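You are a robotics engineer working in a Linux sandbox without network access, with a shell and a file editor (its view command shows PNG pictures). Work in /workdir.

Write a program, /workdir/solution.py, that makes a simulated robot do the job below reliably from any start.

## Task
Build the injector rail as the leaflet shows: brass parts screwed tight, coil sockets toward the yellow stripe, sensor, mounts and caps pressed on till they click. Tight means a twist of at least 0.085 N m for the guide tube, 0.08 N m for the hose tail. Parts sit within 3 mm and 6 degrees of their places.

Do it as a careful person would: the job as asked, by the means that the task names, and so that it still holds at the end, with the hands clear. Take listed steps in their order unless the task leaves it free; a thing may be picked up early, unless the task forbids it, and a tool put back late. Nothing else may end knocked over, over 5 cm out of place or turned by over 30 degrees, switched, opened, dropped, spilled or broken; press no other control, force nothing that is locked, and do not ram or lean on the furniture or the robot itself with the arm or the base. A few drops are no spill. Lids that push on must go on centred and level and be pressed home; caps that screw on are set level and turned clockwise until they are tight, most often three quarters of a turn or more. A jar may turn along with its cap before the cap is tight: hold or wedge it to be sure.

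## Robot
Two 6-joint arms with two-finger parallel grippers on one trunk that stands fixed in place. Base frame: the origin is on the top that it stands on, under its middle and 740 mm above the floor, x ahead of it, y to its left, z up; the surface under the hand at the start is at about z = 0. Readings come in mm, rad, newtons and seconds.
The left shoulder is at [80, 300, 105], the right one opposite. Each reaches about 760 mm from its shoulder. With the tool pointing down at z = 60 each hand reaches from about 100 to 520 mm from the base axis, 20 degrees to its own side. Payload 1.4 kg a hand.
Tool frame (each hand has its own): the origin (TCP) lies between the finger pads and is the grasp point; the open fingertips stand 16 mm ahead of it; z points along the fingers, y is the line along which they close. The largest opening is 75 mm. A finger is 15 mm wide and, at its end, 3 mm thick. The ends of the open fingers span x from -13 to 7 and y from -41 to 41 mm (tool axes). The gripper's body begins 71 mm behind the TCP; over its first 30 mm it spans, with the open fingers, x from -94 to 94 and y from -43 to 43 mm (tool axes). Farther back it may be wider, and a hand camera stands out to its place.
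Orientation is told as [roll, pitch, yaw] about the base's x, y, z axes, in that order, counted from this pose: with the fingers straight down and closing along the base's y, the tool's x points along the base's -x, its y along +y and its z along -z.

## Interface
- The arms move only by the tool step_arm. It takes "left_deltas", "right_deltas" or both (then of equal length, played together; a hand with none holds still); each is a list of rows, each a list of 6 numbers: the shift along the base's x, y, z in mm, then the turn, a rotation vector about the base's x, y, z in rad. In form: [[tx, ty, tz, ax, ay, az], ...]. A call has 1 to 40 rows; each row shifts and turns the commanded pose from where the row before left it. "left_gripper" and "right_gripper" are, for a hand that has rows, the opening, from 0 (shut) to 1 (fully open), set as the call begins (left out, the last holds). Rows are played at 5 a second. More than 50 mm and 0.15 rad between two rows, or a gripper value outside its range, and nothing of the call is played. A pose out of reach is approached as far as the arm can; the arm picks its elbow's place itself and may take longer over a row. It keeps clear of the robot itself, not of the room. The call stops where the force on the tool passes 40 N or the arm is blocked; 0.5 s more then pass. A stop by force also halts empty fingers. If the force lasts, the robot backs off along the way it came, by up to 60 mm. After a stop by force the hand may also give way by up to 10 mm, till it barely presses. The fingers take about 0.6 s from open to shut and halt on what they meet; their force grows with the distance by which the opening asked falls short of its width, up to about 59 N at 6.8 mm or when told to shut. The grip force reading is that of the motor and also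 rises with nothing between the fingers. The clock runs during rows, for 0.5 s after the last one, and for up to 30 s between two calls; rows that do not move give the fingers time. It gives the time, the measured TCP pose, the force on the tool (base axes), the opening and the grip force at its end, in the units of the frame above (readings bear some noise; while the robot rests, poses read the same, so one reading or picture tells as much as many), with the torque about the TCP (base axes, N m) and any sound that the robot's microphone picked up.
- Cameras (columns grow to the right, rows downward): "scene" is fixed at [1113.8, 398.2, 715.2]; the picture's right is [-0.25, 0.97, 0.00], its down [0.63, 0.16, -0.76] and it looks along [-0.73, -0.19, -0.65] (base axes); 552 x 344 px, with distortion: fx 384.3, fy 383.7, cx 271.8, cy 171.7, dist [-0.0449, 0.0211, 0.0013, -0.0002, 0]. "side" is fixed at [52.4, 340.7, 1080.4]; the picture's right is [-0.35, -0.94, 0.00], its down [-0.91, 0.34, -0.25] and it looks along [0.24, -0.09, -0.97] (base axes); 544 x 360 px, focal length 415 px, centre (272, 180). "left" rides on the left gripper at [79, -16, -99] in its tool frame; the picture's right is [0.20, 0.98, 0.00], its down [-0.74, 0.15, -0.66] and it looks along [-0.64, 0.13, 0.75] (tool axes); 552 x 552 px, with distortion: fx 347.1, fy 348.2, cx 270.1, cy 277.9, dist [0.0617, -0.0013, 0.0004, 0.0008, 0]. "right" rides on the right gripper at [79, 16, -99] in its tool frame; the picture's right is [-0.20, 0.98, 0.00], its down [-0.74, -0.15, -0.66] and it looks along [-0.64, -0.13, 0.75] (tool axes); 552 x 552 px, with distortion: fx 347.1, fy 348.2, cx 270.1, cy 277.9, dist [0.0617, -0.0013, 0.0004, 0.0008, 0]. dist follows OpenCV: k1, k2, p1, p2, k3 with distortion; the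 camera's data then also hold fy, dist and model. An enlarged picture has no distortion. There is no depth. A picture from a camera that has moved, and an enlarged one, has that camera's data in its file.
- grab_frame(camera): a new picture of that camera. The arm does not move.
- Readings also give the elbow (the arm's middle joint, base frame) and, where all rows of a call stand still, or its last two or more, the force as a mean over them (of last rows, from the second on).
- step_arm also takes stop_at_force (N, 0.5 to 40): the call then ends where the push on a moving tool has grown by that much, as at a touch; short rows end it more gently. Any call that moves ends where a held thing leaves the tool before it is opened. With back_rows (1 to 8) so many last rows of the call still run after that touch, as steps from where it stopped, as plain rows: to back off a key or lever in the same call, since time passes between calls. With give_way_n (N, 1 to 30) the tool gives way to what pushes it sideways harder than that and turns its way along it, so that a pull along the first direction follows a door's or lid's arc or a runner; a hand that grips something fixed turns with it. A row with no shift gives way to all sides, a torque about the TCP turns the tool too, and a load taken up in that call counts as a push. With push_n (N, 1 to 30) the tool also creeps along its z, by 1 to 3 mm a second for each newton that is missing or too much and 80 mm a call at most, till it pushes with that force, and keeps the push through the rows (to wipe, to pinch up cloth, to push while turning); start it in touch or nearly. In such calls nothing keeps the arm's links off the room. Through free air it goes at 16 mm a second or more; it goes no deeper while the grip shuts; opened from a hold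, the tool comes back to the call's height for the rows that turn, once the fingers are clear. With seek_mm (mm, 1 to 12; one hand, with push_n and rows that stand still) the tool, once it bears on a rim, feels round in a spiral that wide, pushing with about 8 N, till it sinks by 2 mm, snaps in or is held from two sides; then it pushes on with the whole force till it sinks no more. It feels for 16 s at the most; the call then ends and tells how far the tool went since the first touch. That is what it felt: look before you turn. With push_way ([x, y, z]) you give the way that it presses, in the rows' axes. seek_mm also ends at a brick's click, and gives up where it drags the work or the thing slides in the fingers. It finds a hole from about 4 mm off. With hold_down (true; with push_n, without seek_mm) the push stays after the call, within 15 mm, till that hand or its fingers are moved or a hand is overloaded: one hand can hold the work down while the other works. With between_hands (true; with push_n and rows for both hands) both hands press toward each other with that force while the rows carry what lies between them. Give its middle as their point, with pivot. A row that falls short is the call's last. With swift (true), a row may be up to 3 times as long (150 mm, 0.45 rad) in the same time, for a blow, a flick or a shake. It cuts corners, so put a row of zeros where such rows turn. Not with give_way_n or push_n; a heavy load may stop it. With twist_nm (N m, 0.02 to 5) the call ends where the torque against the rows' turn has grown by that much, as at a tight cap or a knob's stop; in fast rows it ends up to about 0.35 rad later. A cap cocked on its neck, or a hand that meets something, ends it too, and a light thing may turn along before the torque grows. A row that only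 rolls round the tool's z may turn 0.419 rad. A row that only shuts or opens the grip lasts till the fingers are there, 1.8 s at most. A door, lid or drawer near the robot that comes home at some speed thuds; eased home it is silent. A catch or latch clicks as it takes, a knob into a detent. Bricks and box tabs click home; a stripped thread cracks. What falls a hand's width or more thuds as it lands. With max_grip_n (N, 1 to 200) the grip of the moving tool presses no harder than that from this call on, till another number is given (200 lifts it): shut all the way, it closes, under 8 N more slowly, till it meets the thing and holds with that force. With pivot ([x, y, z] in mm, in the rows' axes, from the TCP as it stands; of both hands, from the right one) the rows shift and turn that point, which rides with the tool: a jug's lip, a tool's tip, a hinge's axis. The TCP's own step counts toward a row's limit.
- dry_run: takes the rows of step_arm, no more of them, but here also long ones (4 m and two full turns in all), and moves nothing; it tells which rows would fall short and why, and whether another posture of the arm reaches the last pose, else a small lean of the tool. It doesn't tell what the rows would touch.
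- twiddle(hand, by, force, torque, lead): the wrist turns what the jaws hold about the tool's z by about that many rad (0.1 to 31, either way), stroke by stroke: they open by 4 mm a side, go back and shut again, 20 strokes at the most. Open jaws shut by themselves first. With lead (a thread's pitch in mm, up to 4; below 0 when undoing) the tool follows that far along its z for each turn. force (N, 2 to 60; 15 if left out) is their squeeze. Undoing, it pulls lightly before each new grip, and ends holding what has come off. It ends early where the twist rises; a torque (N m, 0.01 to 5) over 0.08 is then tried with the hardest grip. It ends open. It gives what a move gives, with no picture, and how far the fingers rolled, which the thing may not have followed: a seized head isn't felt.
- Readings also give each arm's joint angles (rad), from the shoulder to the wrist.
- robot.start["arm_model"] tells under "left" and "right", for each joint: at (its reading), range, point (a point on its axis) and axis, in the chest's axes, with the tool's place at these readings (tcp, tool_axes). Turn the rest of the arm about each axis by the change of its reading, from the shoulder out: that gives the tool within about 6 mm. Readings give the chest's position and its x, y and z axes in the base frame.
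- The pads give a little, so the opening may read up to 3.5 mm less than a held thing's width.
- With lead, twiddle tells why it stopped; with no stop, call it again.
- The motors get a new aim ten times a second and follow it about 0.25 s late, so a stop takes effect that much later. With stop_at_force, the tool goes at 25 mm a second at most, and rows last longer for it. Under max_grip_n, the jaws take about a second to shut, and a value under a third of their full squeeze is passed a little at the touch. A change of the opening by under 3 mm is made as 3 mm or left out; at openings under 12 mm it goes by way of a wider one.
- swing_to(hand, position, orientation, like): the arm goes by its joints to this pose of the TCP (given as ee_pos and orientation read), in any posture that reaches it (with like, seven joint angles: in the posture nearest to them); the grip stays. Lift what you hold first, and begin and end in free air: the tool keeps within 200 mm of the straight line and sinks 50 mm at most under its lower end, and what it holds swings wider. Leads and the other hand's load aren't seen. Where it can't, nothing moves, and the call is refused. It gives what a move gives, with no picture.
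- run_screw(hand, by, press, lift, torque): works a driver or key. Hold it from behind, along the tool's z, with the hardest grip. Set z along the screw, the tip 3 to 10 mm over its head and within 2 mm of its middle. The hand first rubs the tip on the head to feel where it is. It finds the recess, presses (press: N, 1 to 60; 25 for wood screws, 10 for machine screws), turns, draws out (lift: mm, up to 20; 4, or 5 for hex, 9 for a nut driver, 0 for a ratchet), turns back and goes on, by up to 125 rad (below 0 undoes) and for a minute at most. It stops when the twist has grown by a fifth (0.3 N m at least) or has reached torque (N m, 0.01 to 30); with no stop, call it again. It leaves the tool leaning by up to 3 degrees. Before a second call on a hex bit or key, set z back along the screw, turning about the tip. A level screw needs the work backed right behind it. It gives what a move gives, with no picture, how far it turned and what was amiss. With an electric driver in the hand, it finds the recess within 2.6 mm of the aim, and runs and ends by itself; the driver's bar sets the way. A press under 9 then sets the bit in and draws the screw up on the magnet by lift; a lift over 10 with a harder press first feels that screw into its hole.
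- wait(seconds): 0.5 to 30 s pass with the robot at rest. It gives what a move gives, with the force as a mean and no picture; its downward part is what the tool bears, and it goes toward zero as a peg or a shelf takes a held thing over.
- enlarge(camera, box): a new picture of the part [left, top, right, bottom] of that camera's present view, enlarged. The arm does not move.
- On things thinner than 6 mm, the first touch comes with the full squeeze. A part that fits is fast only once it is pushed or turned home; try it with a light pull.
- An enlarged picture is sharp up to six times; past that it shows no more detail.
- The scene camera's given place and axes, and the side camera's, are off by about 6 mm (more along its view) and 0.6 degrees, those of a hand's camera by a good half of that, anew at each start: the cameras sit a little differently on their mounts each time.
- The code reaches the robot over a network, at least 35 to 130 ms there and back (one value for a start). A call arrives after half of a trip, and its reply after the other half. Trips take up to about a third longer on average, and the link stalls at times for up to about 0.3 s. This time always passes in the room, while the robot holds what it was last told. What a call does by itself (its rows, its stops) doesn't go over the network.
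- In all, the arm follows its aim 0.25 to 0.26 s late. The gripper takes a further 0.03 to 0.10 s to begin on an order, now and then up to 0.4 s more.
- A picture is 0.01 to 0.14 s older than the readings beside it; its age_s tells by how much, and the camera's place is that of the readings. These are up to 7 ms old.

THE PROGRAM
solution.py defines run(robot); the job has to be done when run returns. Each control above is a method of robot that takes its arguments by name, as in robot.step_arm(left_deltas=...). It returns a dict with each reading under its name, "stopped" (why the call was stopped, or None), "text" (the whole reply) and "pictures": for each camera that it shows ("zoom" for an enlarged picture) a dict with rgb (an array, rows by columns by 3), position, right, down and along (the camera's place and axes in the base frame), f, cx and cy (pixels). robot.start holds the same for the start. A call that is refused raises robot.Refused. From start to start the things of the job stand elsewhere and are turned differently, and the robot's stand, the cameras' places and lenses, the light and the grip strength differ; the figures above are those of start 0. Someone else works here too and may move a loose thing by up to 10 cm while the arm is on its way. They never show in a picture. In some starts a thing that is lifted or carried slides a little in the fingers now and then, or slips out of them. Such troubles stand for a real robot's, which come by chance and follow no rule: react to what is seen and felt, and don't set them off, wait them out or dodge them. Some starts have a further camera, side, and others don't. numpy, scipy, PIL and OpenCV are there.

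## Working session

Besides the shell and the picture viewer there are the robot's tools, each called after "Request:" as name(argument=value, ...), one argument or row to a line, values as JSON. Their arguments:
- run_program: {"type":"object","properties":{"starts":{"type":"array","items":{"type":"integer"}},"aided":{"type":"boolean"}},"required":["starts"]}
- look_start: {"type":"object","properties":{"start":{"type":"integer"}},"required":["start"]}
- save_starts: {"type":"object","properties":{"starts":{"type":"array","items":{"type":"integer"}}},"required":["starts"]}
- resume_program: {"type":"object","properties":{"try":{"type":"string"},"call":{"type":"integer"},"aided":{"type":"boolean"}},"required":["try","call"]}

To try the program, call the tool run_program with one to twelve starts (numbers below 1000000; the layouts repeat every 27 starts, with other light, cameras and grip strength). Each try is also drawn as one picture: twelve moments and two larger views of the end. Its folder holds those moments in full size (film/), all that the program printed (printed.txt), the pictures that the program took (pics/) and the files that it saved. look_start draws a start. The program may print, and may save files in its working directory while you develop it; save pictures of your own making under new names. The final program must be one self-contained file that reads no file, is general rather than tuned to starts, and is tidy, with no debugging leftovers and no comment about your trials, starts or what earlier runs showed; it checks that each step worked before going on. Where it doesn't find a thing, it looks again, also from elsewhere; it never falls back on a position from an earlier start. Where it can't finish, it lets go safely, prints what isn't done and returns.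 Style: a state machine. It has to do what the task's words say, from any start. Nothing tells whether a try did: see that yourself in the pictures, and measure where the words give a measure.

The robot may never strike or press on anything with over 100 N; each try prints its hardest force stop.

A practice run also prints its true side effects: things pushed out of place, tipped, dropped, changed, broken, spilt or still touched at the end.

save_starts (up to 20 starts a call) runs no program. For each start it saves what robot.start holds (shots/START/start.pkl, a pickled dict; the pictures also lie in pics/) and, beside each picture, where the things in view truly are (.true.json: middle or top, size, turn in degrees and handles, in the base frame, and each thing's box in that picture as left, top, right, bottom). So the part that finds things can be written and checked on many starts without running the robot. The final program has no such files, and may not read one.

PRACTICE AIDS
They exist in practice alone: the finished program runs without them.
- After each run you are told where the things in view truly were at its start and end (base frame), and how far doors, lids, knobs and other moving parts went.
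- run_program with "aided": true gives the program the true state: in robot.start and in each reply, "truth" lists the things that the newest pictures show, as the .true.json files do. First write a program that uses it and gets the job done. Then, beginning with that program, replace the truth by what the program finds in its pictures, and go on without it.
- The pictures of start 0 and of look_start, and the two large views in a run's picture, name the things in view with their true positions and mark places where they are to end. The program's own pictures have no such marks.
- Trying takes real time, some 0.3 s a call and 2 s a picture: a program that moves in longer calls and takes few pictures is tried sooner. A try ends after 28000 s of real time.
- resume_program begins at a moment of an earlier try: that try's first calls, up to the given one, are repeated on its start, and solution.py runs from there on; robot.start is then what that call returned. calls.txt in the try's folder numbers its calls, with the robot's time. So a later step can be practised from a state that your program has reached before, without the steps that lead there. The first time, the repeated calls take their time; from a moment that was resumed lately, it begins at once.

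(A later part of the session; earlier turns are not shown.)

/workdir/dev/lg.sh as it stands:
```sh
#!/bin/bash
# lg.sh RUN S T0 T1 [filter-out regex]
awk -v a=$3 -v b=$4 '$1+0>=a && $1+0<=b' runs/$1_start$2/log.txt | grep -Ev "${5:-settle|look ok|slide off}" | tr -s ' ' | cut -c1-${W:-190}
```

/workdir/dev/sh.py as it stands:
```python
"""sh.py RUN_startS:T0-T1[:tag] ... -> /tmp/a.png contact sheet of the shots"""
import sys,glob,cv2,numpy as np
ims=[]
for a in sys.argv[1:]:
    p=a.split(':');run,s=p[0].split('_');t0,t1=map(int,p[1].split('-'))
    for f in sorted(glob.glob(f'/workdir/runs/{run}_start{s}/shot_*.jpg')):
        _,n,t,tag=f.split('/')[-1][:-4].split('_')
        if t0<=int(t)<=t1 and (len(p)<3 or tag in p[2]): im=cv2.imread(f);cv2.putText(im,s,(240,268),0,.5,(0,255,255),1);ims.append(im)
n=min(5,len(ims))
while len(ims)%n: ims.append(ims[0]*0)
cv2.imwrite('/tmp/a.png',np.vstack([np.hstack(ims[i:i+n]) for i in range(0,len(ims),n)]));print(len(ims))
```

Request:
run_program(
  starts=[15,16,17,18,19,20,21,22,23,24,25,26],
  aided=true,
)

```text
start 15: the program ran to its end; ended at 1605 s after 1034 calls; force stops 0; side effects: none; picture: runs/021_start15/film.png
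truly, at the start (base frame, mm): plunger middle [476.0, 73.0, 13.0], turned -132.0 degrees; injector coil middle [312.0, 631.0, 14.0], turned 167.0 degrees; plunger middle [454.0, 261.0, 13.0], turned 5.0 degrees; injector coil middle [276.0, 520.0, 14.0], turned -142.0 degrees; plunger middle [206.0, 88.0, 13.0], turned 90.0 degrees; injector coil middle [465.0, 511.0, 14.0], turned -51.0 degrees; plunger middle [469.0, 291.0, 13.0], turned 22.0 degrees; injector coil middle [469.0, 383.0, 14.0], turned 35.0 degrees; guide tube middle [104.0, 493.0, 10.0], turned 74.0 degrees; coil cap middle [239.0, 391.0, 8.0], turned 117.0 degrees; guide tube middle [436.0, 588.0, 10.0], turned 33.0 degrees; coil cap middle [501.0, 172.0, 8.0], turned 93.0 degrees; guide tube middle [211.0, 680.0, 10.0], turned -75.0 degrees; coil cap middle [222.0, -73.0, 8.0], turned 176.0 degrees; guide tube middle [211.0, 506.0, 10.0], turned 107.0 degrees; coil cap middle [372.0, 36.0, 8.0], turned -117.0 degrees
truly, at the end (base frame, mm): injector coil middle [360.0, 404.0, 64.0], turned -91.0 degrees; injector coil middle [359.0, 320.0, 64.0], turned -90.0 degrees; injector coil middle [360.0, 362.0, 64.0], turned -91.0 degrees; injector coil middle [359.0, 278.0, 64.0], turned -91.0 degrees; guide tube middle [366.0, 362.0, 62.0], turned -141.0 degrees; coil cap middle [365.0, 278.0, 86.0], turned 115.0 degrees; guide tube middle [365.0, 320.0, 62.0], turned 169.0 degrees; coil cap middle [365.0, 320.0, 86.0], turned -146.0 degrees; guide tube middle [366.0, 404.0, 62.0], turned -131.0 degrees; coil cap middle [366.0, 404.0, 86.0], turned 177.0 degrees; guide tube middle [365.0, 278.0, 62.0], turned 139.0 degrees; coil cap middle [366.0, 362.0, 86.0], turned -140.0 degrees; hose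 tail middle [367.0, 445.0, 58.0], turned -122.0 degrees; temperature sensor middle [364.0, 237.0, 59.0], turned -111.0 degrees; rubber mount middle [327.0, 446.0, 39.0], turned 125.0 degrees; rubber mount middle [324.0, 238.0, 39.0], turned -155.0 degrees
t 1605 #################### effort 181 cpu 81

start 16: the program ran to its end; ended at 1768 s after 1066 calls; force stops 0; side effects: none; picture: runs/021_start16/film.png
truly, at the start (base frame, mm): plunger middle [505.0, 8.0, 13.0], turned 29.0 degrees; injector coil middle [396.0, 580.0, 14.0], turned 106.0 degrees; plunger middle [458.0, 107.0, 13.0], turned -15.0 degrees; injector coil middle [186.0, 410.0, 14.0], turned 116.0 degrees; plunger middle [525.0, 128.0, 13.0], turned 18.0 degrees; injector coil middle [516.0, 259.0, 14.0], turned 8.0 degrees; plunger middle [431.0, 175.0, 13.0], turned 56.0 degrees; injector coil middle [247.0, 470.0, 14.0], turned 32.0 degrees; guide tube middle [405.0, 526.0, 10.0], turned -160.0 degrees; coil cap middle [243.0, 286.0, 8.0], turned -4.0 degrees; guide tube middle [628.0, 569.0, 10.0], turned 36.0 degrees; coil cap middle [205.0, 180.0, 8.0], turned 6.0 degrees; guide tube middle [175.0, 253.0, 10.0], turned 124.0 degrees; coil cap middle [250.0, 93.0, 8.0], turned 140.0 degrees; guide tube middle [267.0, 557.0, 10.0], turned -125.0 degrees; coil cap middle [391.0, -38.0, 8.0], turned -94.0 degrees
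truly, at the end (base frame, mm): injector coil middle [340.0, 270.0, 64.0], turned -86.0 degrees; injector coil middle [337.0, 312.0, 64.0], turned -85.0 degrees; injector coil middle [347.0, 186.0, 64.0], turned -86.0 degrees; plunger middle [353.0, 187.0, 51.0], turned -5.0 degrees; injector coil middle [343.0, 228.0, 64.0], turned -86.0 degrees; guide tube middle [349.0, 229.0, 62.0], turned 85.0 degrees; coil cap middle [352.0, 187.0, 86.0], turned -83.0 degrees; guide tube middle [342.0, 312.0, 62.0], turned 104.0 degrees; coil cap middle [346.0, 270.0, 86.0], turned -5.0 degrees; guide tube middle [352.0, 187.0, 62.0], turned 75.0 degrees; coil cap middle [349.0, 229.0, 86.0], turned -165.0 degrees; guide tube middle [346.0, 270.0, 62.0], turned 84.0 degrees; coil cap middle [342.0, 312.0, 86.0], turned -157.0 degrees; hose tail middle [339.0, 353.0, 58.0], turned 115.0 degrees; temperature sensor middle [356.0, 146.0, 59.0], turned -156.0 degrees; rubber mount middle [316.0, 143.0, 39.0], turned -108.0 degrees
t 1768 #################### effort 186 cpu 93

start 17: the program ran to its end; ended at 2038 s after 1240 calls; force stops 0; side effects: none; picture: runs/021_start17/film.png
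truly, at the start (base frame, mm): plunger middle [469.0, -1.0, 13.0], turned 143.0 degrees; injector coil middle [441.0, 332.0, 14.0], turned 109.0 degrees; plunger middle [380.0, -131.0, 13.0], turned -32.0 degrees; injector coil middle [402.0, 137.0, 14.0], turned 60.0 degrees; plunger middle [162.0, 85.0, 13.0], turned -97.0 degrees; injector coil middle [289.0, 535.0, 14.0], turned -84.0 degrees; plunger middle [131.0, -100.0, 13.0], turned 151.0 degrees; injector coil middle [161.0, 365.0, 14.0], turned 136.0 degrees; guide tube middle [378.0, 269.0, 10.0], turned 125.0 degrees; coil cap middle [171.0, -254.0, 8.0], turned 114.0 degrees; guide tube middle [191.0, 205.0, 10.0], turned -136.0 degrees; coil cap middle [264.0, -249.0, 8.0], turned -126.0 degrees; guide tube middle [447.0, 455.0, 10.0], turned 118.0 degrees; coil cap middle [425.0, -179.0, 8.0], turned -85.0 degrees; guide tube middle [366.0, 403.0, 10.0], turned -5.0 degrees; coil cap middle [68.0, -139.0, 8.0], turned -112.0 degrees
truly, at the end (base frame, mm): injector coil middle [271.0, 128.0, 64.0], turned -90.0 degrees; injector coil middle [270.0, 85.0, 64.0], turned -90.0 degrees; injector coil middle [271.0, 170.0, 64.0], turned -90.0 degrees; injector coil middle [271.0, 211.0, 64.0], turned -90.0 degrees; guide tube middle [276.0, 127.0, 62.0], turned 90.0 degrees; coil cap middle [278.0, 212.0, 87.0], turned 69.0 degrees; guide tube middle [276.0, 85.0, 62.0], turned 150.0 degrees; coil cap middle [277.0, 169.0, 86.0], turned 6.0 degrees; guide tube middle [277.0, 211.0, 62.0], turned 79.0 degrees; coil cap middle [276.0, 127.0, 86.0], turned 29.0 degrees; guide tube middle [277.0, 169.0, 62.0], turned 90.0 degrees; coil cap middle [276.0, 85.0, 86.0], turned 12.0 degrees; hose tail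 middle [278.0, 252.0, 58.0], turned 109.0 degrees; temperature sensor middle [276.0, 44.0, 59.0], turned -171.0 degrees; rubber mount middle [238.0, 253.0, 39.0], turned 84.0 degrees; rubber mount middle [236.0, 45.0, 39.0], turned 125.0 degrees
t 2038 #################### effort 192 cpu 131

start 18: the program ran to its end; ended at 1768 s after 1056 calls; force stops 1, the hardest at 40 N; side effects: none; picture: runs/021_start18/film.png
truly, at the start (base frame, mm): plunger middle [501.0, 288.0, 13.0], turned 162.0 degrees; injector coil middle [208.0, 466.0, 14.0], turned -174.0 degrees; plunger middle [204.0, 339.0, 13.0], turned 57.0 degrees; injector coil middle [478.0, 438.0, 14.0], turned -27.0 degrees; plunger middle [265.0, 42.0, 13.0], turned -133.0 degrees; injector coil middle [430.0, 240.0, 14.0], turned -93.0 degrees; plunger middle [177.0, 5.0, 13.0], turned -79.0 degrees; injector coil middle [497.0, 577.0, 14.0], turned -20.0 degrees; guide tube middle [328.0, 554.0, 10.0], turned -117.0 degrees; coil cap middle [539.0, 22.0, 8.0], turned -164.0 degrees; guide tube middle [314.0, 674.0, 10.0], turned -47.0 degrees; coil cap middle [424.0, -40.0, 8.0], turned 29.0 degrees; guide tube middle [422.0, 629.0, 10.0], turned 171.0 degrees; coil cap middle [368.0, 69.0, 8.0], turned 159.0 degrees; guide tube middle [393.0, 391.0, 10.0], turned -34.0 degrees; coil cap middle [207.0, 296.0, 8.0], turned -120.0 degrees
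truly, at the end (base frame, mm): plunger middle [334.0, 284.0, 51.0], turned -85.0 degrees; injector coil middle [332.0, 241.0, 64.0], turned -83.0 degrees; plunger middle [338.0, 242.0, 51.0], turned 5.0 degrees; injector coil middle [318.0, 367.0, 64.0], turned -84.0 degrees; injector coil middle [323.0, 325.0, 64.0], turned -83.0 degrees; plunger middle [329.0, 326.0, 51.0], turned -88.0 degrees; injector coil middle [328.0, 284.0, 64.0], turned -84.0 degrees; guide tube middle [334.0, 284.0, 62.0], turned 67.0 degrees; coil cap middle [329.0, 326.0, 86.0], turned -103.0 degrees; guide tube middle [324.0, 368.0, 62.0], turned 87.0 degrees; coil cap middle [324.0, 368.0, 86.0], turned 36.0 degrees; guide tube middle [329.0, 326.0, 62.0], turned 26.0 degrees; coil cap middle [334.0, 284.0, 86.0], turned 132.0 degrees; guide tube middle [338.0, 242.0, 62.0], turned 136.0 degrees; coil cap middle [338.0, 242.0, 86.0], turned -179.0 degrees; hose tail middle [319.0, 408.0, 58.0], turned 127.0 degrees
t 1768 #################### effort 183 cpu 101

start 19: the program ran to its end; ended at 1776 s after 1146 calls; force stops 0; side effects: none; picture: runs/021_start19/film.png
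truly, at the start (base frame, mm): plunger middle [551.0, -35.0, 13.0], turned -9.0 degrees; injector coil middle [506.0, 405.0, 14.0], turned -151.0 degrees; plunger middle [501.0, 335.0, 13.0], turned 82.0 degrees; injector coil middle [544.0, 301.0, 14.0], turned -15.0 degrees; plunger middle [181.0, 43.0, 13.0], turned -169.0 degrees; injector coil middle [240.0, 383.0, 14.0], turned -116.0 degrees; plunger middle [378.0, 164.0, 13.0], turned -175.0 degrees; injector coil middle [403.0, 673.0, 14.0], turned 51.0 degrees; guide tube middle [536.0, 727.0, 10.0], turned -146.0 degrees; coil cap middle [503.0, 64.0, 8.0], turned 161.0 degrees; guide tube middle [440.0, 558.0, 10.0], turned 156.0 degrees; coil cap middle [482.0, 123.0, 8.0], turned 14.0 degrees; guide tube middle [517.0, 560.0, 10.0], turned -22.0 degrees; coil cap middle [604.0, 27.0, 8.0], turned -125.0 degrees; guide tube middle [128.0, 644.0, 10.0], turned 5.0 degrees; coil cap middle [211.0, 240.0, 8.0], turned 21.0 degrees
truly, at the end (base frame, mm): injector coil middle [372.0, 337.0, 64.0], turned -90.0 degrees; plunger middle [377.0, 295.0, 51.0], turned -175.0 degrees; injector coil middle [373.0, 379.0, 64.0], turned -91.0 degrees; injector coil middle [371.0, 295.0, 64.0], turned -91.0 degrees; injector coil middle [373.0, 421.0, 64.0], turned -91.0 degrees; guide tube middle [379.0, 421.0, 62.0], turned 180.0 degrees; coil cap middle [378.0, 379.0, 86.0], turned 172.0 degrees; guide tube middle [377.0, 295.0, 62.0], turned 120.0 degrees; coil cap middle [378.0, 337.0, 86.0], turned -69.0 degrees; guide tube middle [378.0, 337.0, 62.0], turned 179.0 degrees; coil cap middle [604.0, 27.0, 8.0], turned -125.0 degrees; guide tube middle [378.0, 379.0, 62.0], turned -169.0 degrees; coil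 cap middle [377.0, 295.0, 86.0], turned 22.0 degrees; hose tail middle [380.0, 462.0, 58.0], turned -151.0 degrees; temperature sensor middle [377.0, 254.0, 59.0], turned -139.0 degrees; rubber mount middle [340.0, 462.0, 39.0], turned 127.0 degrees
t 1775 ###################. effort 220 cpu 99

start 20: the program ran to its end; ended at 1555 s after 907 calls; force stops 0; side effects: none; picture: runs/021_start20/film.png
truly, at the start (base frame, mm): plunger middle [441.0, 437.0, 13.0], turned -67.0 degrees; injector coil middle [420.0, 356.0, 14.0], turned -95.0 degrees; plunger middle [218.0, 151.0, 13.0], turned 168.0 degrees; injector coil middle [432.0, 525.0, 14.0], turned 119.0 degrees; plunger middle [204.0, 338.0, 13.0], turned 85.0 degrees; injector coil middle [268.0, 820.0, 14.0], turned 142.0 degrees; injector coil middle [425.0, 681.0, 14.0], turned -153.0 degrees; guide tube middle [355.0, 552.0, 10.0], turned -170.0 degrees; coil cap middle [476.0, 383.0, 8.0], turned 167.0 degrees; guide tube middle [287.0, 619.0, 10.0], turned 53.0 degrees; coil cap middle [504.0, 39.0, 8.0], turned 171.0 degrees; guide tube middle [258.0, 427.0, 10.0], turned 80.0 degrees; coil cap middle [442.0, 249.0, 8.0], turned -128.0 degrees; guide tube middle [213.0, 674.0, 10.0], turned -99.0 degrees; coil cap middle [129.0, 154.0, 8.0], turned 155.0 degrees; hose tail middle [409.0, 90.0, 10.0], turned 94.0 degrees
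truly, at the end (base frame, mm): plunger middle [441.0, 437.0, 13.0], turned -67.0 degrees; injector coil middle [332.0, 323.0, 64.0], turned -88.0 degrees; injector coil middle [331.0, 365.0, 64.0], turned -88.0 degrees; injector coil middle [330.0, 407.0, 64.0], turned -89.0 degrees; injector coil middle [385.0, 643.0, 13.0], turned -15.0 degrees; guide tube middle [338.0, 323.0, 62.0], turned 102.0 degrees; coil cap middle [337.0, 365.0, 86.0], turned 78.0 degrees; guide tube middle [337.0, 365.0, 62.0], turned 151.0 degrees; coil cap middle [504.0, 39.0, 8.0], turned 171.0 degrees; guide tube middle [261.0, 425.0, 10.0], turned 66.0 degrees; coil cap middle [338.0, 323.0, 86.0], turned -138.0 degrees; guide tube middle [336.0, 407.0, 62.0], turned -163.0 degrees; coil cap middle [336.0, 407.0, 86.0], turned 177.0 degrees; hose tail middle [333.0, 490.0, 58.0], turned -137.0 degrees; temperature sensor middle [339.0, 282.0, 59.0], turned -118.0 degrees; rubber mount middle [299.0, 281.0, 39.0], turned 111.0 degrees
t 1554 ###.###.#######.###. effort 192 cpu 146

start 21: the program ran to its end; ended at 1838 s after 1135 calls; force stops 0; side effects: none; picture: runs/021_start21/film.png
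truly, at the start (base frame, mm): plunger middle [432.0, 105.0, 13.0], turned 142.0 degrees; injector coil middle [429.0, 377.0, 14.0], turned -16.0 degrees; plunger middle [262.0, -101.0, 13.0], turned 1.0 degrees; injector coil middle [449.0, 293.0, 14.0], turned 137.0 degrees; plunger middle [477.0, 146.0, 13.0], turned 51.0 degrees; injector coil middle [149.0, 281.0, 14.0], turned 48.0 degrees; plunger middle [445.0, 165.0, 13.0], turned 11.0 degrees; injector coil middle [516.0, 495.0, 14.0], turned -45.0 degrees; guide tube middle [190.0, 219.0, 10.0], turned -10.0 degrees; coil cap middle [184.0, 105.0, 8.0], turned 34.0 degrees; guide tube middle [376.0, 643.0, 10.0], turned -131.0 degrees; coil cap middle [382.0, 20.0, 8.0], turned 74.0 degrees; guide tube middle [185.0, 444.0, 10.0], turned 169.0 degrees; coil cap middle [135.0, 104.0, 8.0], turned -4.0 degrees; guide tube middle [386.0, 477.0, 10.0], turned -98.0 degrees; coil cap middle [260.0, -137.0, 8.0], turned 7.0 degrees
truly, at the end (base frame, mm): injector coil middle [342.0, 215.0, 64.0], turned -85.0 degrees; injector coil middle [345.0, 173.0, 64.0], turned -86.0 degrees; injector coil middle [153.0, 280.0, 14.0], turned 35.0 degrees; injector coil middle [338.0, 257.0, 64.0], turned -86.0 degrees; guide tube middle [351.0, 173.0, 62.0], turned 75.0 degrees; coil cap middle [351.0, 173.0, 86.0], turned 3.0 degrees; guide tube middle [341.0, 299.0, 62.0], turned 104.0 degrees; coil cap middle [348.0, 215.0, 86.0], turned 34.0 degrees; guide tube middle [344.0, 257.0, 62.0], turned 125.0 degrees; coil cap middle [344.0, 257.0, 86.0], turned -16.0 degrees; guide tube middle [348.0, 215.0, 62.0], turned 125.0 degrees; coil cap middle [260.0, -137.0, 8.0], turned 7.0 degrees; hose tail middle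 [338.0, 340.0, 58.0], turned 105.0 degrees; temperature sensor middle [355.0, 132.0, 59.0], turned -135.0 degrees; rubber mount middle [315.0, 129.0, 39.0], turned 92.0 degrees; rubber mount middle [298.0, 337.0, 39.0], turned -69.0 degrees
t 1837 ###############.###. effort 207 cpu 154

start 22: the program ran to its end; ended at 1762 s after 1089 calls; force stops 0; side effects: none; picture: runs/021_start22/film.png
truly, at the start (base frame, mm): plunger middle [90.0, -23.0, 6.0], turned -128.0 degrees; injector coil middle [236.0, 208.0, 14.0], turned -177.0 degrees; plunger middle [149.0, 145.0, 13.0], turned 108.0 degrees; injector coil middle [414.0, 92.0, 14.0], turned 125.0 degrees; plunger middle [310.0, -38.0, 13.0], turned -77.0 degrees; injector coil middle [319.0, 440.0, 14.0], turned 83.0 degrees; plunger middle [340.0, -195.0, 13.0], turned -25.0 degrees; injector coil middle [548.0, 317.0, 14.0], turned 103.0 degrees; guide tube middle [354.0, 33.0, 10.0], turned 50.0 degrees; coil cap middle [222.0, -107.0, 8.0], turned -36.0 degrees; guide tube middle [280.0, 357.0, 10.0], turned -88.0 degrees; coil cap middle [338.0, -118.0, 8.0], turned -26.0 degrees; guide tube middle [530.0, 156.0, 10.0], turned -124.0 degrees; coil cap middle [172.0, -97.0, 8.0], turned 15.0 degrees; guide tube middle [467.0, 344.0, 10.0], turned 40.0 degrees; coil cap middle [181.0, 110.0, 8.0], turned 114.0 degrees
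truly, at the end (base frame, mm): plunger middle [400.0, 205.0, 51.0], turned 17.0 degrees; injector coil middle [340.0, 145.0, 64.0], turned -131.0 degrees; injector coil middle [313.0, 114.0, 64.0], turned -132.0 degrees; injector coil middle [396.0, 208.0, 64.0], turned -131.0 degrees; plunger middle [372.0, 173.0, 51.0], turned 25.0 degrees; injector coil middle [368.0, 177.0, 64.0], turned -131.0 degrees; guide tube middle [317.0, 110.0, 62.0], turned 119.0 degrees; coil cap middle [345.0, 141.0, 86.0], turned -81.0 degrees; guide tube middle [372.0, 173.0, 62.0], turned 99.0 degrees; coil cap middle [373.0, 173.0, 86.0], turned 125.0 degrees; guide tube middle [345.0, 141.0, 62.0], turned 149.0 degrees; coil cap middle [400.0, 205.0, 86.0], turned 26.0 degrees; guide tube middle [400.0, 205.0, 62.0], turned -1.0 degrees; coil cap middle [317.0, 110.0, 86.0], turned 104.0 degrees; hose tail middle [427.0, 236.0, 58.0], turned -167.0 degrees; temperature sensor middle [290.0, 79.0, 59.0], turned -144.0 degrees
t 1762 #################### effort 186 cpu 112

start 23: the program ran to its end; ended at 1756 s after 1087 calls; force stops 0; side effects: none; picture: runs/021_start23/film.png
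truly, at the start (base frame, mm): plunger middle [431.0, -130.0, 13.0], turned -32.0 degrees; injector coil middle [280.0, 478.0, 14.0], turned 41.0 degrees; plunger middle [440.0, 132.0, 13.0], turned -166.0 degrees; injector coil middle [594.0, 582.0, 14.0], turned 98.0 degrees; plunger middle [589.0, 39.0, 13.0], turned -22.0 degrees; injector coil middle [297.0, 723.0, 14.0], turned 41.0 degrees; plunger middle [438.0, -11.0, 13.0], turned 86.0 degrees; injector coil middle [525.0, 512.0, 14.0], turned -100.0 degrees; guide tube middle [509.0, 252.0, 10.0], turned -112.0 degrees; coil cap middle [494.0, 67.0, 8.0], turned -106.0 degrees; guide tube middle [405.0, 546.0, 10.0], turned -27.0 degrees; coil cap middle [517.0, 368.0, 8.0], turned -141.0 degrees; guide tube middle [249.0, 294.0, 10.0], turned 107.0 degrees; coil cap middle [517.0, 142.0, 8.0], turned -157.0 degrees; guide tube middle [619.0, 685.0, 10.0], turned 47.0 degrees; coil cap middle [545.0, -23.0, 8.0], turned 143.0 degrees
truly, at the end (base frame, mm): injector coil middle [383.0, 251.0, 64.0], turned -93.0 degrees; injector coil middle [387.0, 336.0, 64.0], turned -94.0 degrees; injector coil middle [390.0, 377.0, 64.0], turned -93.0 degrees; injector coil middle [385.0, 293.0, 64.0], turned -91.0 degrees; guide tube middle [391.0, 293.0, 62.0], turned 77.0 degrees; coil cap middle [393.0, 335.0, 86.0], turned -67.0 degrees; guide tube middle [395.0, 377.0, 62.0], turned -53.0 degrees; coil cap middle [388.0, 251.0, 86.0], turned -52.0 degrees; guide tube middle [388.0, 251.0, 62.0], turned 28.0 degrees; coil cap middle [391.0, 293.0, 86.0], turned 110.0 degrees; guide tube middle [393.0, 335.0, 62.0], turned 97.0 degrees; coil cap middle [395.0, 377.0, 86.0], turned -169.0 degrees; hose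 tail middle [398.0, 418.0, 58.0], turned 144.0 degrees; temperature sensor middle [386.0, 210.0, 59.0], turned -138.0 degrees; rubber mount middle [346.0, 212.0, 39.0], turned 140.0 degrees; rubber mount middle [358.0, 420.0, 39.0], turned 83.0 degrees
t 1755 #################### effort 186 cpu 92

start 24: the program ran to its end; ended at 1774 s after 1093 calls; force stops 0; side effects: none; picture: runs/021_start24/film.png
truly, at the start (base frame, mm): plunger middle [401.0, 153.0, 13.0], turned -170.0 degrees; injector coil middle [463.0, 482.0, 14.0], turned -3.0 degrees; plunger middle [405.0, 325.0, 13.0], turned -38.0 degrees; injector coil middle [386.0, 732.0, 14.0], turned 118.0 degrees; plunger middle [334.0, 148.0, 13.0], turned -50.0 degrees; injector coil middle [284.0, 640.0, 14.0], turned -35.0 degrees; plunger middle [438.0, 80.0, 13.0], turned 129.0 degrees; injector coil middle [559.0, 743.0, 14.0], turned -40.0 degrees; guide tube middle [187.0, 416.0, 10.0], turned 42.0 degrees; coil cap middle [421.0, 202.0, 8.0], turned 86.0 degrees; guide tube middle [452.0, 585.0, 10.0], turned 136.0 degrees; coil cap middle [467.0, 153.0, 8.0], turned -106.0 degrees; guide tube middle [390.0, 492.0, 10.0], turned -42.0 degrees; coil cap middle [477.0, 98.0, 8.0], turned 19.0 degrees; guide tube middle [402.0, 410.0, 10.0], turned -13.0 degrees; coil cap middle [225.0, 196.0, 8.0], turned -76.0 degrees
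truly, at the end (base frame, mm): injector coil middle [314.0, 347.0, 64.0], turned -84.0 degrees; injector coil middle [303.0, 473.0, 64.0], turned -85.0 degrees; injector coil middle [310.0, 389.0, 64.0], turned -85.0 degrees; plunger middle [316.0, 389.0, 51.0], turned -82.0 degrees; injector coil middle [306.0, 431.0, 64.0], turned -85.0 degrees; guide tube middle [316.0, 389.0, 62.0], turned -154.0 degrees; coil cap middle [320.0, 347.0, 86.0], turned 86.0 degrees; guide tube middle [309.0, 473.0, 62.0], turned -104.0 degrees; coil cap middle [309.0, 473.0, 86.0], turned -122.0 degrees; guide tube middle [313.0, 431.0, 62.0], turned 135.0 degrees; coil cap middle [316.0, 389.0, 86.0], turned -39.0 degrees; guide tube middle [320.0, 347.0, 62.0], turned 135.0 degrees; coil cap middle [313.0, 431.0, 86.0], turned -55.0 degrees; hose tail middle [305.0, 514.0, 58.0], turned -86.0 degrees; temperature sensor middle [324.0, 307.0, 59.0], turned -115.0 degrees; rubber mount middle [266.0, 510.0, 39.0], turned 118.0 degrees
t 1774 #################### effort 204 cpu 109

start 25: the program ran to its end; ended at 2055 s after 1220 calls; force stops 0; side effects: none; picture: runs/021_start25/film.png
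truly, at the start (base frame, mm): plunger middle [294.0, 389.0, 13.0], turned 156.0 degrees; injector coil middle [149.0, 485.0, 14.0], turned -125.0 degrees; plunger middle [521.0, 68.0, 13.0], turned 141.0 degrees; injector coil middle [243.0, 260.0, 14.0], turned -1.0 degrees; plunger middle [226.0, 211.0, 13.0], turned -119.0 degrees; injector coil middle [429.0, 282.0, 14.0], turned -160.0 degrees; plunger middle [364.0, -250.0, 13.0], turned -2.0 degrees; injector coil middle [377.0, 622.0, 14.0], turned -41.0 degrees; guide tube middle [326.0, 481.0, 10.0], turned 41.0 degrees; coil cap middle [118.0, 138.0, 8.0], turned 147.0 degrees; guide tube middle [249.0, 338.0, 10.0], turned -89.0 degrees; coil cap middle [474.0, -9.0, 8.0], turned -108.0 degrees; guide tube middle [666.0, 431.0, 10.0], turned 51.0 degrees; coil cap middle [420.0, -17.0, 8.0], turned 100.0 degrees; guide tube middle [457.0, 191.0, 10.0], turned 139.0 degrees; coil cap middle [455.0, 87.0, 8.0], turned 37.0 degrees
truly, at the end (base frame, mm): injector coil middle [325.0, 178.0, 64.0], turned -87.0 degrees; injector coil middle [320.0, 262.0, 64.0], turned -88.0 degrees; injector coil middle [327.0, 136.0, 64.0], turned -87.0 degrees; injector coil middle [323.0, 220.0, 64.0], turned -87.0 degrees; guide tube middle [329.0, 220.0, 62.0], turned 104.0 degrees; coil cap middle [331.0, 178.0, 86.0], turned 128.0 degrees; guide tube middle [331.0, 178.0, 62.0], turned 142.0 degrees; coil cap middle [326.0, 262.0, 86.0], turned -77.0 degrees; guide tube middle [326.0, 262.0, 62.0], turned 43.0 degrees; coil cap middle [329.0, 220.0, 86.0], turned 86.0 degrees; guide tube middle [333.0, 136.0, 62.0], turned 93.0 degrees; coil cap middle [333.0, 136.0, 86.0], turned 40.0 degrees; hose tail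 middle [324.0, 303.0, 58.0], turned -87.0 degrees; temperature sensor middle [335.0, 95.0, 59.0], turned -160.0 degrees; rubber mount middle [295.0, 93.0, 39.0], turned 31.0 degrees; rubber mount middle [284.0, 301.0, 39.0], turned 34.0 degrees
t 2054 #################### effort 205 cpu 199

start 26: the program ran to its end; ended at 1820 s after 1111 calls; force stops 0; side effects: none; picture: runs/021_start26/film.png
truly, at the start (base frame, mm): plunger middle [190.0, -161.0, 13.0], turned -33.0 degrees; injector coil middle [422.0, 530.0, 14.0], turned -102.0 degrees; plunger middle [178.0, 119.0, 13.0], turned 159.0 degrees; injector coil middle [481.0, 292.0, 14.0], turned 29.0 degrees; plunger middle [445.0, 241.0, 13.0], turned 138.0 degrees; injector coil middle [411.0, 430.0, 14.0], turned 111.0 degrees; plunger middle [344.0, -176.0, 13.0], turned -106.0 degrees; injector coil middle [504.0, 510.0, 14.0], turned -146.0 degrees; guide tube middle [506.0, 199.0, 10.0], turned 66.0 degrees; coil cap middle [217.0, 195.0, 8.0], turned 155.0 degrees; guide tube middle [398.0, 353.0, 10.0], turned -15.0 degrees; coil cap middle [432.0, -14.0, 8.0], turned -17.0 degrees; guide tube middle [263.0, 109.0, 10.0], turned 30.0 degrees; coil cap middle [115.0, -1.0, 8.0], turned -38.0 degrees; guide tube middle [228.0, 397.0, 10.0], turned -149.0 degrees; coil cap middle [210.0, 18.0, 8.0], turned -29.0 degrees
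truly, at the end (base frame, mm): injector coil middle [341.0, 198.0, 64.0], turned -90.0 degrees; injector coil middle [341.0, 113.0, 64.0], turned -90.0 degrees; injector coil middle [341.0, 156.0, 64.0], turned -90.0 degrees; injector coil middle [341.0, 240.0, 64.0], turned -90.0 degrees; guide tube middle [347.0, 114.0, 62.0], turned -169.0 degrees; coil cap middle [347.0, 114.0, 86.0], turned 126.0 degrees; guide tube middle [347.0, 156.0, 62.0], turned 120.0 degrees; coil cap middle [347.0, 198.0, 86.0], turned -116.0 degrees; guide tube middle [347.0, 198.0, 62.0], turned -140.0 degrees; coil cap middle [347.0, 240.0, 86.0], turned -79.0 degrees; guide tube middle [347.0, 240.0, 62.0], turned 90.0 degrees; coil cap middle [347.0, 156.0, 86.0], turned -47.0 degrees; hose tail middle [347.0, 281.0, 58.0], turned 100.0 degrees; temperature sensor middle [347.0, 73.0, 60.0], turned -68.0 degrees; rubber mount middle [307.0, 73.0, 39.0], turned 175.0 degrees; rubber mount middle [307.0, 281.0, 39.0], turned 66.0 degrees
t 1819 #################### effort 189 cpu 105
```

```bash
cd /workdir; for s in 15 16 17 18 19 20 21 22 23 24 25 26; do echo "== $s"; grep PRINT runs/021_start$s/log.txt | tr -s ' ' | cut -c1-110 | sed 's/PRINT Trouble://' | head -14; done
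```

```text
== 15
== 16
1717.2  no place to look from w0.0
== 17
== 18
== 19
1763.1  too many attempts at the cap w0.0
1772.0 PRINT Not done: the cap at +63 mm along the rail w12.0
== 20
 195.7  no place to look from w19.2
 206.8  no place to look from w31.2
 212.4  no place to look from w43.2
 213.4  no place to look from w55.2
 214.6  no place to look from w67.2
 215.7  no place to look from w75.2
 216.6  no place to look from w75.2
 217.5  no place to look from w75.2
 218.4  no place to look from w75.2
 219.2  no place to look from w75.2
 220.2  no place to look from w75.2
 221.1  no place to look from w75.2
 221.9  too many attempts at the plunger w75.2
 237.4  the guide tube is not held as it should be w0.0
== 21
1019.8  the mount is not in its place w26.9
1501.0  the coil is not held as it should be w41.0
1559.8  the coil is not held as it should be w41.6
1564.0  no place to look from w53.4
1567.4  no place to look from w65.6
1613.7  the coil is not held as it should be w41.3
1633.9  the coil is not held as it should be w41.6
1661.6  the coil is not held as it should be w41.3
1681.8  the coil is not held as it should be w41.3
1726.5  the coil is not held as it should be w41.0
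1834.8 PRINT Not done: the coil at +63 mm along the rail w0.0
1834.8 PRINT Not done: the cap at +63 mm along the rail w0.0
== 22
== 23
 588.5  the guide tube is not held as it should be w20.4
== 24
== 25
 920.7  the guide tube is not held as it should be w0.0
1666.6  the coil is not held as it should be w41.6
1785.2  the coil is not held as it should be w41.6
== 26
 183.2  the guide tube is not held as it should be w20.2
 609.8  the guide tube is not held as it should be w21.1
```

```bash
cd /workdir && dev/lg.sh 021 21 1480 1565; echo; dev/lg.sh 021 20 165 200; echo; dev/lg.sh 021 19 1590 1680 | cut -c1-250 | head -30; grep -n -i "stop" runs/021_start18/log.txt | grep -v twist | cut -c1-300 | head
```

```text
1480.4 look no rail
1480.4 loose coil upright [-187. 68.1 13.4] sup 0.76 upright d[ 1.2 0.3 -1.8] z-1.8 dyaw -1
1480.4 PLAN #871 
1480.4 plan coil upright [-185.8 68.4 11.6] score 0.76 None
1480.4 plan coil upright [-185.8 68.4 11.6] score 0.76 None
1480.4 plan coil upright [-185.8 68.4 11.6] score 0.76 left daring cost 21.5 tilt -22 ODD open 53 -> ('upright', array([-60. , 240. , 13.4]))
1480.4 APPROACH #871 
1494.7 loose coil upright [-185.8 68.4 11.6] sup 0.67 upright d[-2.2 -2.9 0.8] z-1.0 dyaw 0
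1494.7 PICK #874 
1501.0 PRINT Trouble: the coil is not held as it should be w41.0
1501.0 RECOVER #880 
1503.8 #883 step_arm {} F [-0.7 1.4 -2.5] M [ 1. -8. -6.] w 53.1 tcp [147.6 284. 40.3] | left hand out of reach, approached as far as the arm can: row 3 (row 3: the arm would meet the robot'
1504.6 #884 step_arm {} F [ 4. -0.7 0.5] M [ 6. 10. 5.] w 53.1 tcp [148.4 284.7 41.9] | left hand out of reach, approached as far as the arm can: row 1 (row 1: the arm would meet the robot's
1505.4 #885 step_arm {} F [ 1.2 0.1 -0.3] M [ 7. -3. 3.] w 53.1 tcp [148.3 284.6 42.1] | left hand out of reach, approached as far as the arm can: row 1 (row 1: the arm would meet the robot'
1505.4 FIND #885 coil 21
1509.8 look no rail
1509.8 loose coil upright [203.8 251.1 13.4] sup 0.78 upright d[ 2.9 2.2 -3. ] z-3.0 dyaw -5
1509.8 PLAN #888 
1509.8 plan coil upright [206.7 253.2 10.5] score 0.78 left cost 6.6 tilt 20 open 48 -> slot
1509.8 APPROACH #888 
1513.2 loose coil upright [206.7 253.2 10.5] sup 0.76 upright d[ 0.7 -2.5 2. ] z-1.0 dyaw 0
1513.2 PICK #890 
1519.7 held ['0.75', '0.74'] w28.8 was p[ 6.7 0. 28. ] ax[-19.6 -0. -53.8] now p[ 6.1 0.5 27.5] ax[-19.3 -0.4 -53.9]
1519.7 amend cost 2.8 tilt 20 -> slot
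1519.7 ALIGN #897 
1523.8 held ['0.62', '0.61'] w28.8 was p[ 6.1 0.5 27.5] ax[-19.3 -0.4 -53.9] now p[ 6.4 0.3 27.1] ax[-19. -0.2 -54.1]
1528.8 foot [-0.7 -0.1 38.4] ax [ 0.1 -0.1]
1528.8 INSERT #907 
1530.7 #908 step_arm {'push_n': 3} F [-0.6 -1.3 2.3] M [ 4. 14. 6.] w 28.8 tcp [344.3 256.5 101. ] | 
1532.7 #909 step_arm {'push_n': 3} F [-1.4 1.6 2.3] M [-2. 11. -4.] w 28.8 tcp [344.7 255.4 80.2] | 
1532.7 foot [ 2.1 -0.1 -0.3] ax [-0.4 -0.3]
1532.7 LET_GO #909 
1536.2 CHECK #912 coil 21
1536.2 look REJ sup 0.86 len 52 sur 0.8
1536.2 seated coil p[-0.6 -0.5 -2.1] ax[-0.5 0. 57.3] yaw -0.5 sup 0.74 len 94 plunger z[38.0, 64.0] yaw-49.0 tilt0 injector coil z[50.0, 77.0] yaw-86.0 tilt0 guide tube z[38.0, 86.0] yaw125
1536.2 FIND #914 coil 63
1539.3 look no rail
1539.3 loose coil upright [-187.2 66.8 13.4] sup 0.73 upright d[ 1. 0.9 -1.6] z-1.6 dyaw -0
1539.3 PLAN #917 
1539.3 plan coil upright [-186.2 67.7 11.8] score 0.73 None
1539.3 plan coil upright [-186.2 67.7 11.8] score 0.73 None
1539.3 plan coil upright [-186.2 67.7 11.8] score 0.73 left daring cost 29.2 tilt -29 ODD open 54 -> ('upright', array([-60. , 240. , 13.4]))
1539.3 APPROACH #917 
1554.0 loose coil upright [-186.2 67.7 11.8] sup 0.71 upright d[-0.9 -3.4 2.5] z0.8 dyaw -1
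1554.0 PICK #920 
1555.3 #921 step_arm {} F [2.5 3.1 0. ] M [-2. -2. -6.] w 53.8 tcp [150.8 293.8 57.2] | left hand out of reach, approached as far as the arm can: row 1 (row 1: the arm would meet the robot's
1559.8 PRINT Trouble: the coil is not held as it should be w41.6
1559.8 RECOVER #925 
1562.5 #928 step_arm {} F [-0.2 0.1 -1.3] M [ 0. -1. -6.] w 53.4 tcp [147. 285.2 29.4] | left hand out of reach, approached as far as the arm can: row 2 (row 2: the arm would meet the robot'
1563.3 #929 step_arm {} F [-0.2 0.1 -1.3] M [ 2. -2. 1.] w 53.4 tcp [147. 285.2 29.4] | left hand out of reach, approached as far as the arm can: row 1 (row 1: the arm would meet the robot's
1564.0 #930 step_arm {} F [-1.2 -0.1 -1.1] M [ 3. 2. -1.] w 53.4 tcp [147. 285.2 29.4] | left hand out of reach, approached as far as the arm can: row 1 (row 1: the arm would meet the robot'
1564.0 FIND #930 coil 63
1564.0 PRINT Trouble: no place to look from w53.4
1564.0 RECOVER #930 

 168.8 look no rail
 168.8 loose plunger lying [ 246.9 -129.5 6. ] sup 0.29 None
 168.8 FIND #120 plunger 63
 179.2 look no rail
 179.2 loose plunger upright [ 333.7 -181.3 12.9] sup 0.22 None
 179.2 FIND #123 plunger 63
 185.1 look no rail
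 185.1 loose plunger lying [ -30.4 -429.3 6. ] sup 0.06 None
 185.1 FIND #126 plunger 63
 190.3 look no rail
 190.3 loose plunger lying [ 287.5 -122.2 6. ] sup 0.26 None
 190.3 FIND #129 plunger 63
 195.7 look no rail
 195.7 loose plunger upright [ 335.2 -178.6 12.9] sup 0.21 None
 195.7 FIND #132 plunger 63
 195.7 PRINT Trouble: no place to look from w19.2
 195.7 RECOVER #132 
 199.4 FIND #134 plunger 63

1592.3 CHECK #1003 cap -21
1592.3 seated cap p[-0.1 -0.1 0.1] ax[ 0. -0.6 57.3] yaw 3.8 sup 0.87 len 37 injector coil z[50.0, 77.0] yaw-90.0 tilt0 plunger z[38.0, 64.0] yaw-175.0 tilt0 coil cap z[78.0, 93.0] yaw-69.0 
1592.3 FIND #1004 cap 21
1595.4 look no rail
1595.4 loose cap upright [ 137. -292.3 7.5] sup 0.74 upright d[ 2.2 -1.3 -1.2] z-1.2 dyaw 4
1595.4 PLAN #1007 
1595.4 plan cap upright [ 139.3 -293.6 6.3] score 0.74 left cost 6.6 tilt 20 open 41 -> slot
1595.4 APPROACH #1007 
1599.0 loose cap upright [ 139.3 -293.6 6.3] sup 0.64 upright d[0.6 0.8 0.3] z-0.9 dyaw -5
1599.0 PICK #1009 
1606.2 held ['0.54', '0.54'] w21.6 was p[ 3.9 0. 17.5] ax[-19.7 -0. -53.8] now p[ 3.1 -0.1 17.1] ax[-19.7 -0. -53.8]
1606.2 amend cost 3.6 tilt 20 -> slot
1606.2 ALIGN #1017 
1610.6 held ['0.66', '0.66'] w21.6 was p[ 3.1 -0.1 17.1] ax[-19.7 -0. -53.8] now p[ 3. -0.1 17.4] ax[-20.3 0.1 -53.6]
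1612.4 foot [-0.2 0.2 10.9] ax [ 0. -0.3]
1612.4 INSERT #1022 
1614.3 #1023 step_arm {'push_n': 3} F [-0.1 -0.5 3.4] M [3. 7. 1.] w 21.6 tcp [377. 379.3 96.5] | 
1614.3 foot [1.1 0.7 0.2] ax [-0.6 -0.3]
1614.3 LET_GO #1023 
1617.6 CHECK #1026 cap 21
1617.6 seated cap p[ 0.3 -0.3 1.4] ax[ 0.6 -0.4 57.3] yaw -3.3 sup 0.60 len 46 injector coil z[50.0, 77.0] yaw-91.0 tilt0 plunger z[38.0, 64.0] yaw-162.0 tilt0 coil cap z[80.0, 95.0] yaw172.
1617.6 PRESS #1027 
1624.0 #1032 step_arm {'push_n': 5} F [2.9 1.2 4.4] M [ 1. -5. -1.] w 0.0 tcp [378.3 377.2 110.1] | 
1625.4 #1033 step_arm {'push_n': 11} F [ 5.3 1.9 10.2] M [-3. 7. -1.] w 0.0 tcp [378. 377.5 109.7] | 
1626.7 #1034 step_arm {'push_n': 17} F [ 5.4 2. 14.4] M [-5. 7. 0.] w 0.0 tcp [377.8 377.1 108.7] | 
1628.1 #1035 step_arm {'push_n': 23} F [ 1.9 1.3 19.1] M [-10. 0. -1.] w 0.0 tcp [377.7 377. 107.5] | heard: snap
1630.8 CHECK #1037 cap 21
1630.8 seated cap p[-0.2 -0.2 0. ] ax[ 0.5 -0.5 57.3] yaw -2.0 sup 0.89 len 37 injector coil z[50.0, 77.0] yaw-91.0 tilt0 plunger z[38.0, 64.0] yaw-162.0 tilt0 coil cap z[78.0, 93.0] yaw172.
1630.8 FIND #1038 cap 63
1634.4 look no rail
199: 378.2   stroke 0.54 of 0.88 stopped in row 6 (left hand): the torque grew by the amount asked; the commanded pose is now the measured one [ 1.1  0.3 -0.3]
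288: 589.2   stroke 0.55 of 0.87 stopped in row 6 (left hand): the torque grew by the amount asked; the commanded pose is now the measured one [ 0.8  0.2 -0.3]
364: 775.4   stroke 0.55 of 0.86 stopped in row 6 (left hand): the torque grew by the amount asked; the commanded pose is now the measured one [ 1.   0.6 -0.6]
439: 965.0   stroke 0.51 of 0.87 stopped in row 6 (left hand): the torque grew by the amount asked; the commanded pose is now the measured one [0.2 0.7 0.6]
654:1247.1   #693 step_arm {} F [-1.3  4.2 -2. ] M [-1. -4. -9.] w 10.7 tcp [218.7 136.9  27.8] | stops so far: 1, the hardest at 40 N stopped in row 1 (left hand): the force on the tool passed its limit at 40 N (the readings are from after the stop); the commanded pose is now the measured one
695:1304.9   #737 step_arm {'push_n': 3} F [1.8 1.4 3.7] M [-3. -9.  4.] w 11.1 tcp [320.8 405.9  80.8] | stops so far: 1, the hardest at 40 N
696:1306.9   #738 step_arm {'push_n': 3} F [3.1 1.3 6.2] M [ 12. -23.  -3.] w 11.1 tcp [320.7 406.   80.7] | stops so far: 1, the hardest at 40 N
727:1439.5   stroke 0.54 of 0.87 stopped in row 6 (left hand): the torque grew by the amount asked; the commanded pose is now the measured one [-0.4 -0.4 -0.6]
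756:1472.5   #805 step_arm {'push_n': 3} F [1.2 0.  1.4] M [-2.  5.  0.] w 28.1 tcp [341.1 243.7 100.6] | stops so far: 1, the hardest at 40 N
757:1474.5   #806 step_arm {'push_n': 3} F [0.4 0.6 0.3] M [ 0.  1. -3.] w 28.1 tcp [340.6 243.7  81.8] | stops so far: 1, the hardest at 40 N
```

```bash
cd /workdir && OMP_NUM_THREADS=1 python3 dev/sh.py 021_21:1480-1562:loose 021_25:1650-1667:loose 021_25:1770-1786:loose
```

```text
10
```

View /tmp/a.png

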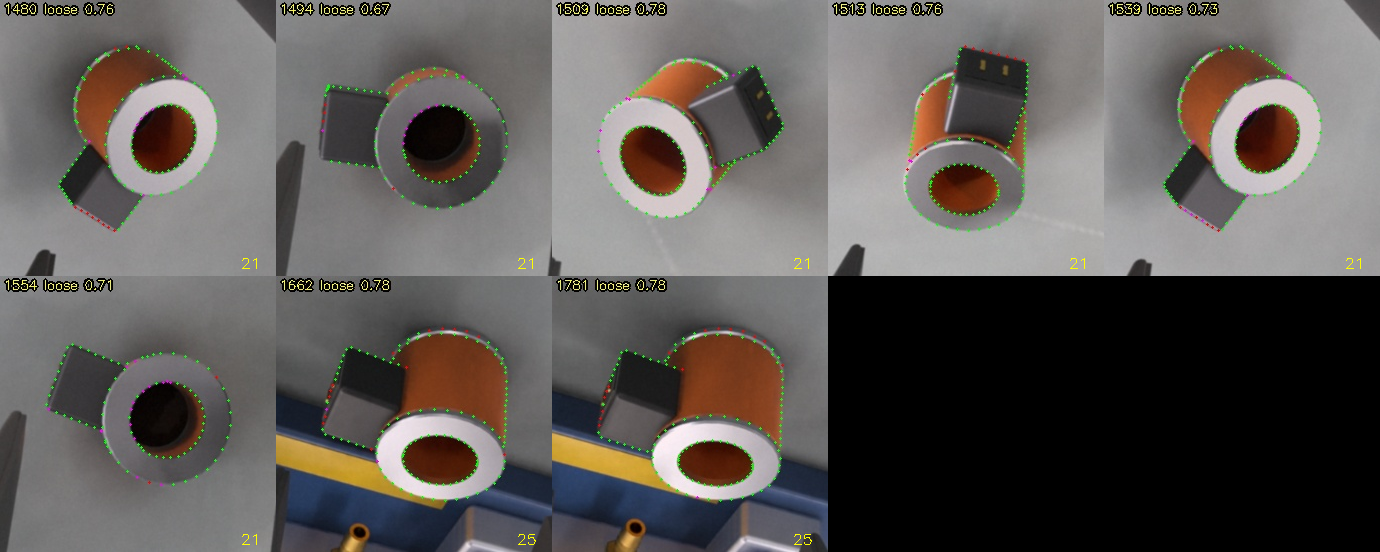

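```bash
cd /workdir && W=230 dev/lg.sh 021 18 1225 1252 "look ok"; echo; W=400 dev/lg.sh 021 19 1630 1765 "settle|look|FIND"; W=600 dev/lg.sh 021 19 0 70 | grep parts; echo;  W=900 dev/lg.sh 021 20 0 168 | grep -E "parts|SEARCH"
```

```text
1225.8 settle 0.9
1227.2 #680 step_arm {'push_n': 5} F [ 1.8 -1.4 4.9] M [ 1. -2. -3.] w 0.0 tcp [344.1 204.7 94.2] | 
1228.7 #681 step_arm {'push_n': 11} F [ 3.9 -1.7 8.3] M [-4. 6. -1.] w 0.0 tcp [343.8 205. 93.9] | 
1230.1 #682 step_arm {'push_n': 17} F [ 2.3 -0.7 15. ] M [-6. -3. 1.] w 0.0 tcp [343.3 205.2 93.5] | 
1231.5 #683 step_arm {'push_n': 23} F [ 2.5 -1.8 20.6] M [-2. 2. -1.] w 0.0 tcp [343.5 204.7 92.2] | heard: snap
1233.5 slide off [ 0.4 -0.1 -6.2]
1233.5 settle 6.2
1233.5 CHECK #684 sensor -104
1233.5 seated sensor p[ 0.2 0. -0.1] ax[-0.3 -0.2 57.3] yaw -0.1 sup 0.84 len 63
1233.5 FIND #685 hose tail 104
1236.1 loose hose tail lying [-135.8 -167.4 9.8] sup 0.65 lying d[-0.1 -0.3 -0.7] z-0.7 dyaw -6
1236.1 PLAN #688 
1236.1 plan hose tail lying [-136. -167.7 9.1] score 0.65 left cost 20.9 tilt -104 open 31 -> ('lying', array([-140. , -180. , 9.8]))
1236.1 APPROACH #688 
1243.7 loose hose tail lying [-136. -167.7 9.1] sup 0.67 lying d[-1.3 0.3 -0.1] z-0.8 dyaw 1
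1243.7 PICK #690 
1244.8 settle 1.7
1246.2 settle 1.2
1247.1 #693 step_arm {} F [-1.3 4.2 -2. ] M [-1. -4. -9.] w 10.7 tcp [218.7 136.9 27.8] | stops so far: 1, the hardest at 40 N stopped in row 1 (left hand): the force on the tool passed its limit at 40 N (the readings are from aft
1248.5 held ['0.20', '0.88'] w10.7 was p[-28.1 -0. 2.4] ax[55.4 0. 14.5] now p[-35.6 0.1 8.4] ax[55.5 0.2 14.4]
1248.5 amend cost 0.0 tilt -105 -> ('lying', array([-140. , -180. , 9.8]))
1248.5 SET_DOWN #695 

1630.8 CHECK #1037 cap 21
1630.8 seated cap p[-0.2 -0.2 0. ] ax[ 0.5 -0.5 57.3] yaw -2.0 sup 0.89 len 37 injector coil z[50.0, 77.0] yaw-91.0 tilt0 plunger z[38.0, 64.0] yaw-162.0 tilt0 coil cap z[78.0, 93.0] yaw172.0 tilt0 guide tube z[38.0, 86.0] yaw-169.0 tilt0
1634.4 loose cap upright [ 237.7 -327.6 7.5] sup 0.69 upright d[ 3.3 0.3 -0.7] z-0.7 dyaw 1
1634.4 PLAN #1041 
1634.4 plan cap upright [ 241. -327.3 6.8] score 0.69 left cost 16.8 tilt 38 open 41 -> ('upright', array([-140. , -240. , 7.5]))
1634.4 APPROACH #1041 
1639.5 loose cap upright [ 241. -327.3 6.8] sup 0.18 None
1642.6 loose cap upright [ -44.7 -279.4 7.5] sup 0.00 None
1642.6 SEARCH #1047 
1659.2 parts cap/u(238,-323)57
1666.4 loose cap upright [ 238.3 -326.8 7.5] sup 0.67 upright d[ 1.7 -0.6 -0.2] z-0.2 dyaw -1
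1666.4 PLAN #1066 
1666.4 plan cap upright [ 240. -327.4 7.3] score 0.67 left cost 16.8 tilt 38 open 41 -> ('upright', array([-140. , -240. , 7.5]))
1666.4 APPROACH #1066 
1672.4 loose cap upright [ 240. -327.4 7.3] sup 0.19 None
1672.4 SEARCH #1069 
1689.6 parts cap/u(238,-323)57
1702.0 loose cap upright [ 238.3 -325.9 7.5] sup 0.58 upright d[ 1.4 -1.5 -0.7] z-0.7 dyaw 1
1702.0 PLAN #1089 
1702.0 plan cap upright [ 239.7 -327.5 6.8] score 0.58 left cost 16.8 tilt 38 open 41 -> ('upright', array([-140. , -240. , 7.5]))
1702.0 APPROACH #1089 
1707.1 loose cap upright [ 239.7 -327.5 6.8] sup 0.15 None
1707.1 SEARCH #1092 
1724.4 parts cap/u(237,-323)58
1731.9 loose cap upright [ 238.8 -328.3 7.5] sup 0.79 upright d[ 2.7 2. -0.9] z-0.9 dyaw 2
1731.9 PLAN #1111 
1731.9 plan cap upright [ 241.5 -326.3 6.6] score 0.79 left cost 16.8 tilt 38 open 41 -> ('upright', array([-140. , -240. , 7.5]))
1731.9 APPROACH #1111 
1738.1 loose cap upright [ 241.5 -326.3 6.6] sup 0.15 None
1738.1 SEARCH #1114 
1755.4 parts cap/u(238,-323)56
1763.1 loose cap upright [ 228. -319.1 7.5] sup 0.11 None
1763.1 SEARCH #1133 
1763.1 PRINT Trouble: too many attempts at the cap w0.0
1763.1 RECOVER #1133 
 58.4 parts gui/l(147,202)87 gui/l(67,201)88 hos/l(-120,-231)90 gui/l(-245,284)78 gui/l(163,369)78 mou/l(119,-119)85 mou/l(-179,-55)85 sen/l(114,-406)76 coi/u(28,320)66 coi/u(140,42)76 coi/u(178,-49)76 coi/u(-122,21)75 cap/u(239,-329)61 cap/u(137,-294)66 cap/u(-155,-121)82 cap/u(116,-234)69 plu/u(188,-392)61 plu/u(-84,-486)31 plu/u(15,-195)53 plu/u(-181,-319)51 plu/u(133,-21)55

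 52.6 parts gui/l(34,163)82 gui/l(-66,43)87 gui/l(-104,292)81 gui/l(-30,233)83 hos/l(75,-297)79 mou/l(105,-461)83 mou/l(349,-180)80 sen/l(65,-220)70 coi/u(-48,432)75 coi/u(110,288)69 coi/u(105,132)80 coi/u(99,-32)61 cap/u(-203,-226)78 cap/u(167,-351)59 cap/u(111,-139)62 cap/u(149,-7)71 plu/u(160,-297)55 plu/u(-83,-484)32 plu/u(-122,-47)55 plu/u(-114,-230)44 plu/l(-290,-174)32
```

```bash
cd /workdir && OMP_NUM_THREADS=1 python3 dev/sh.py 021_19:1634-1673:loose 021_18:1236-1249 021_20:150-196:loose
```

```text
20
```

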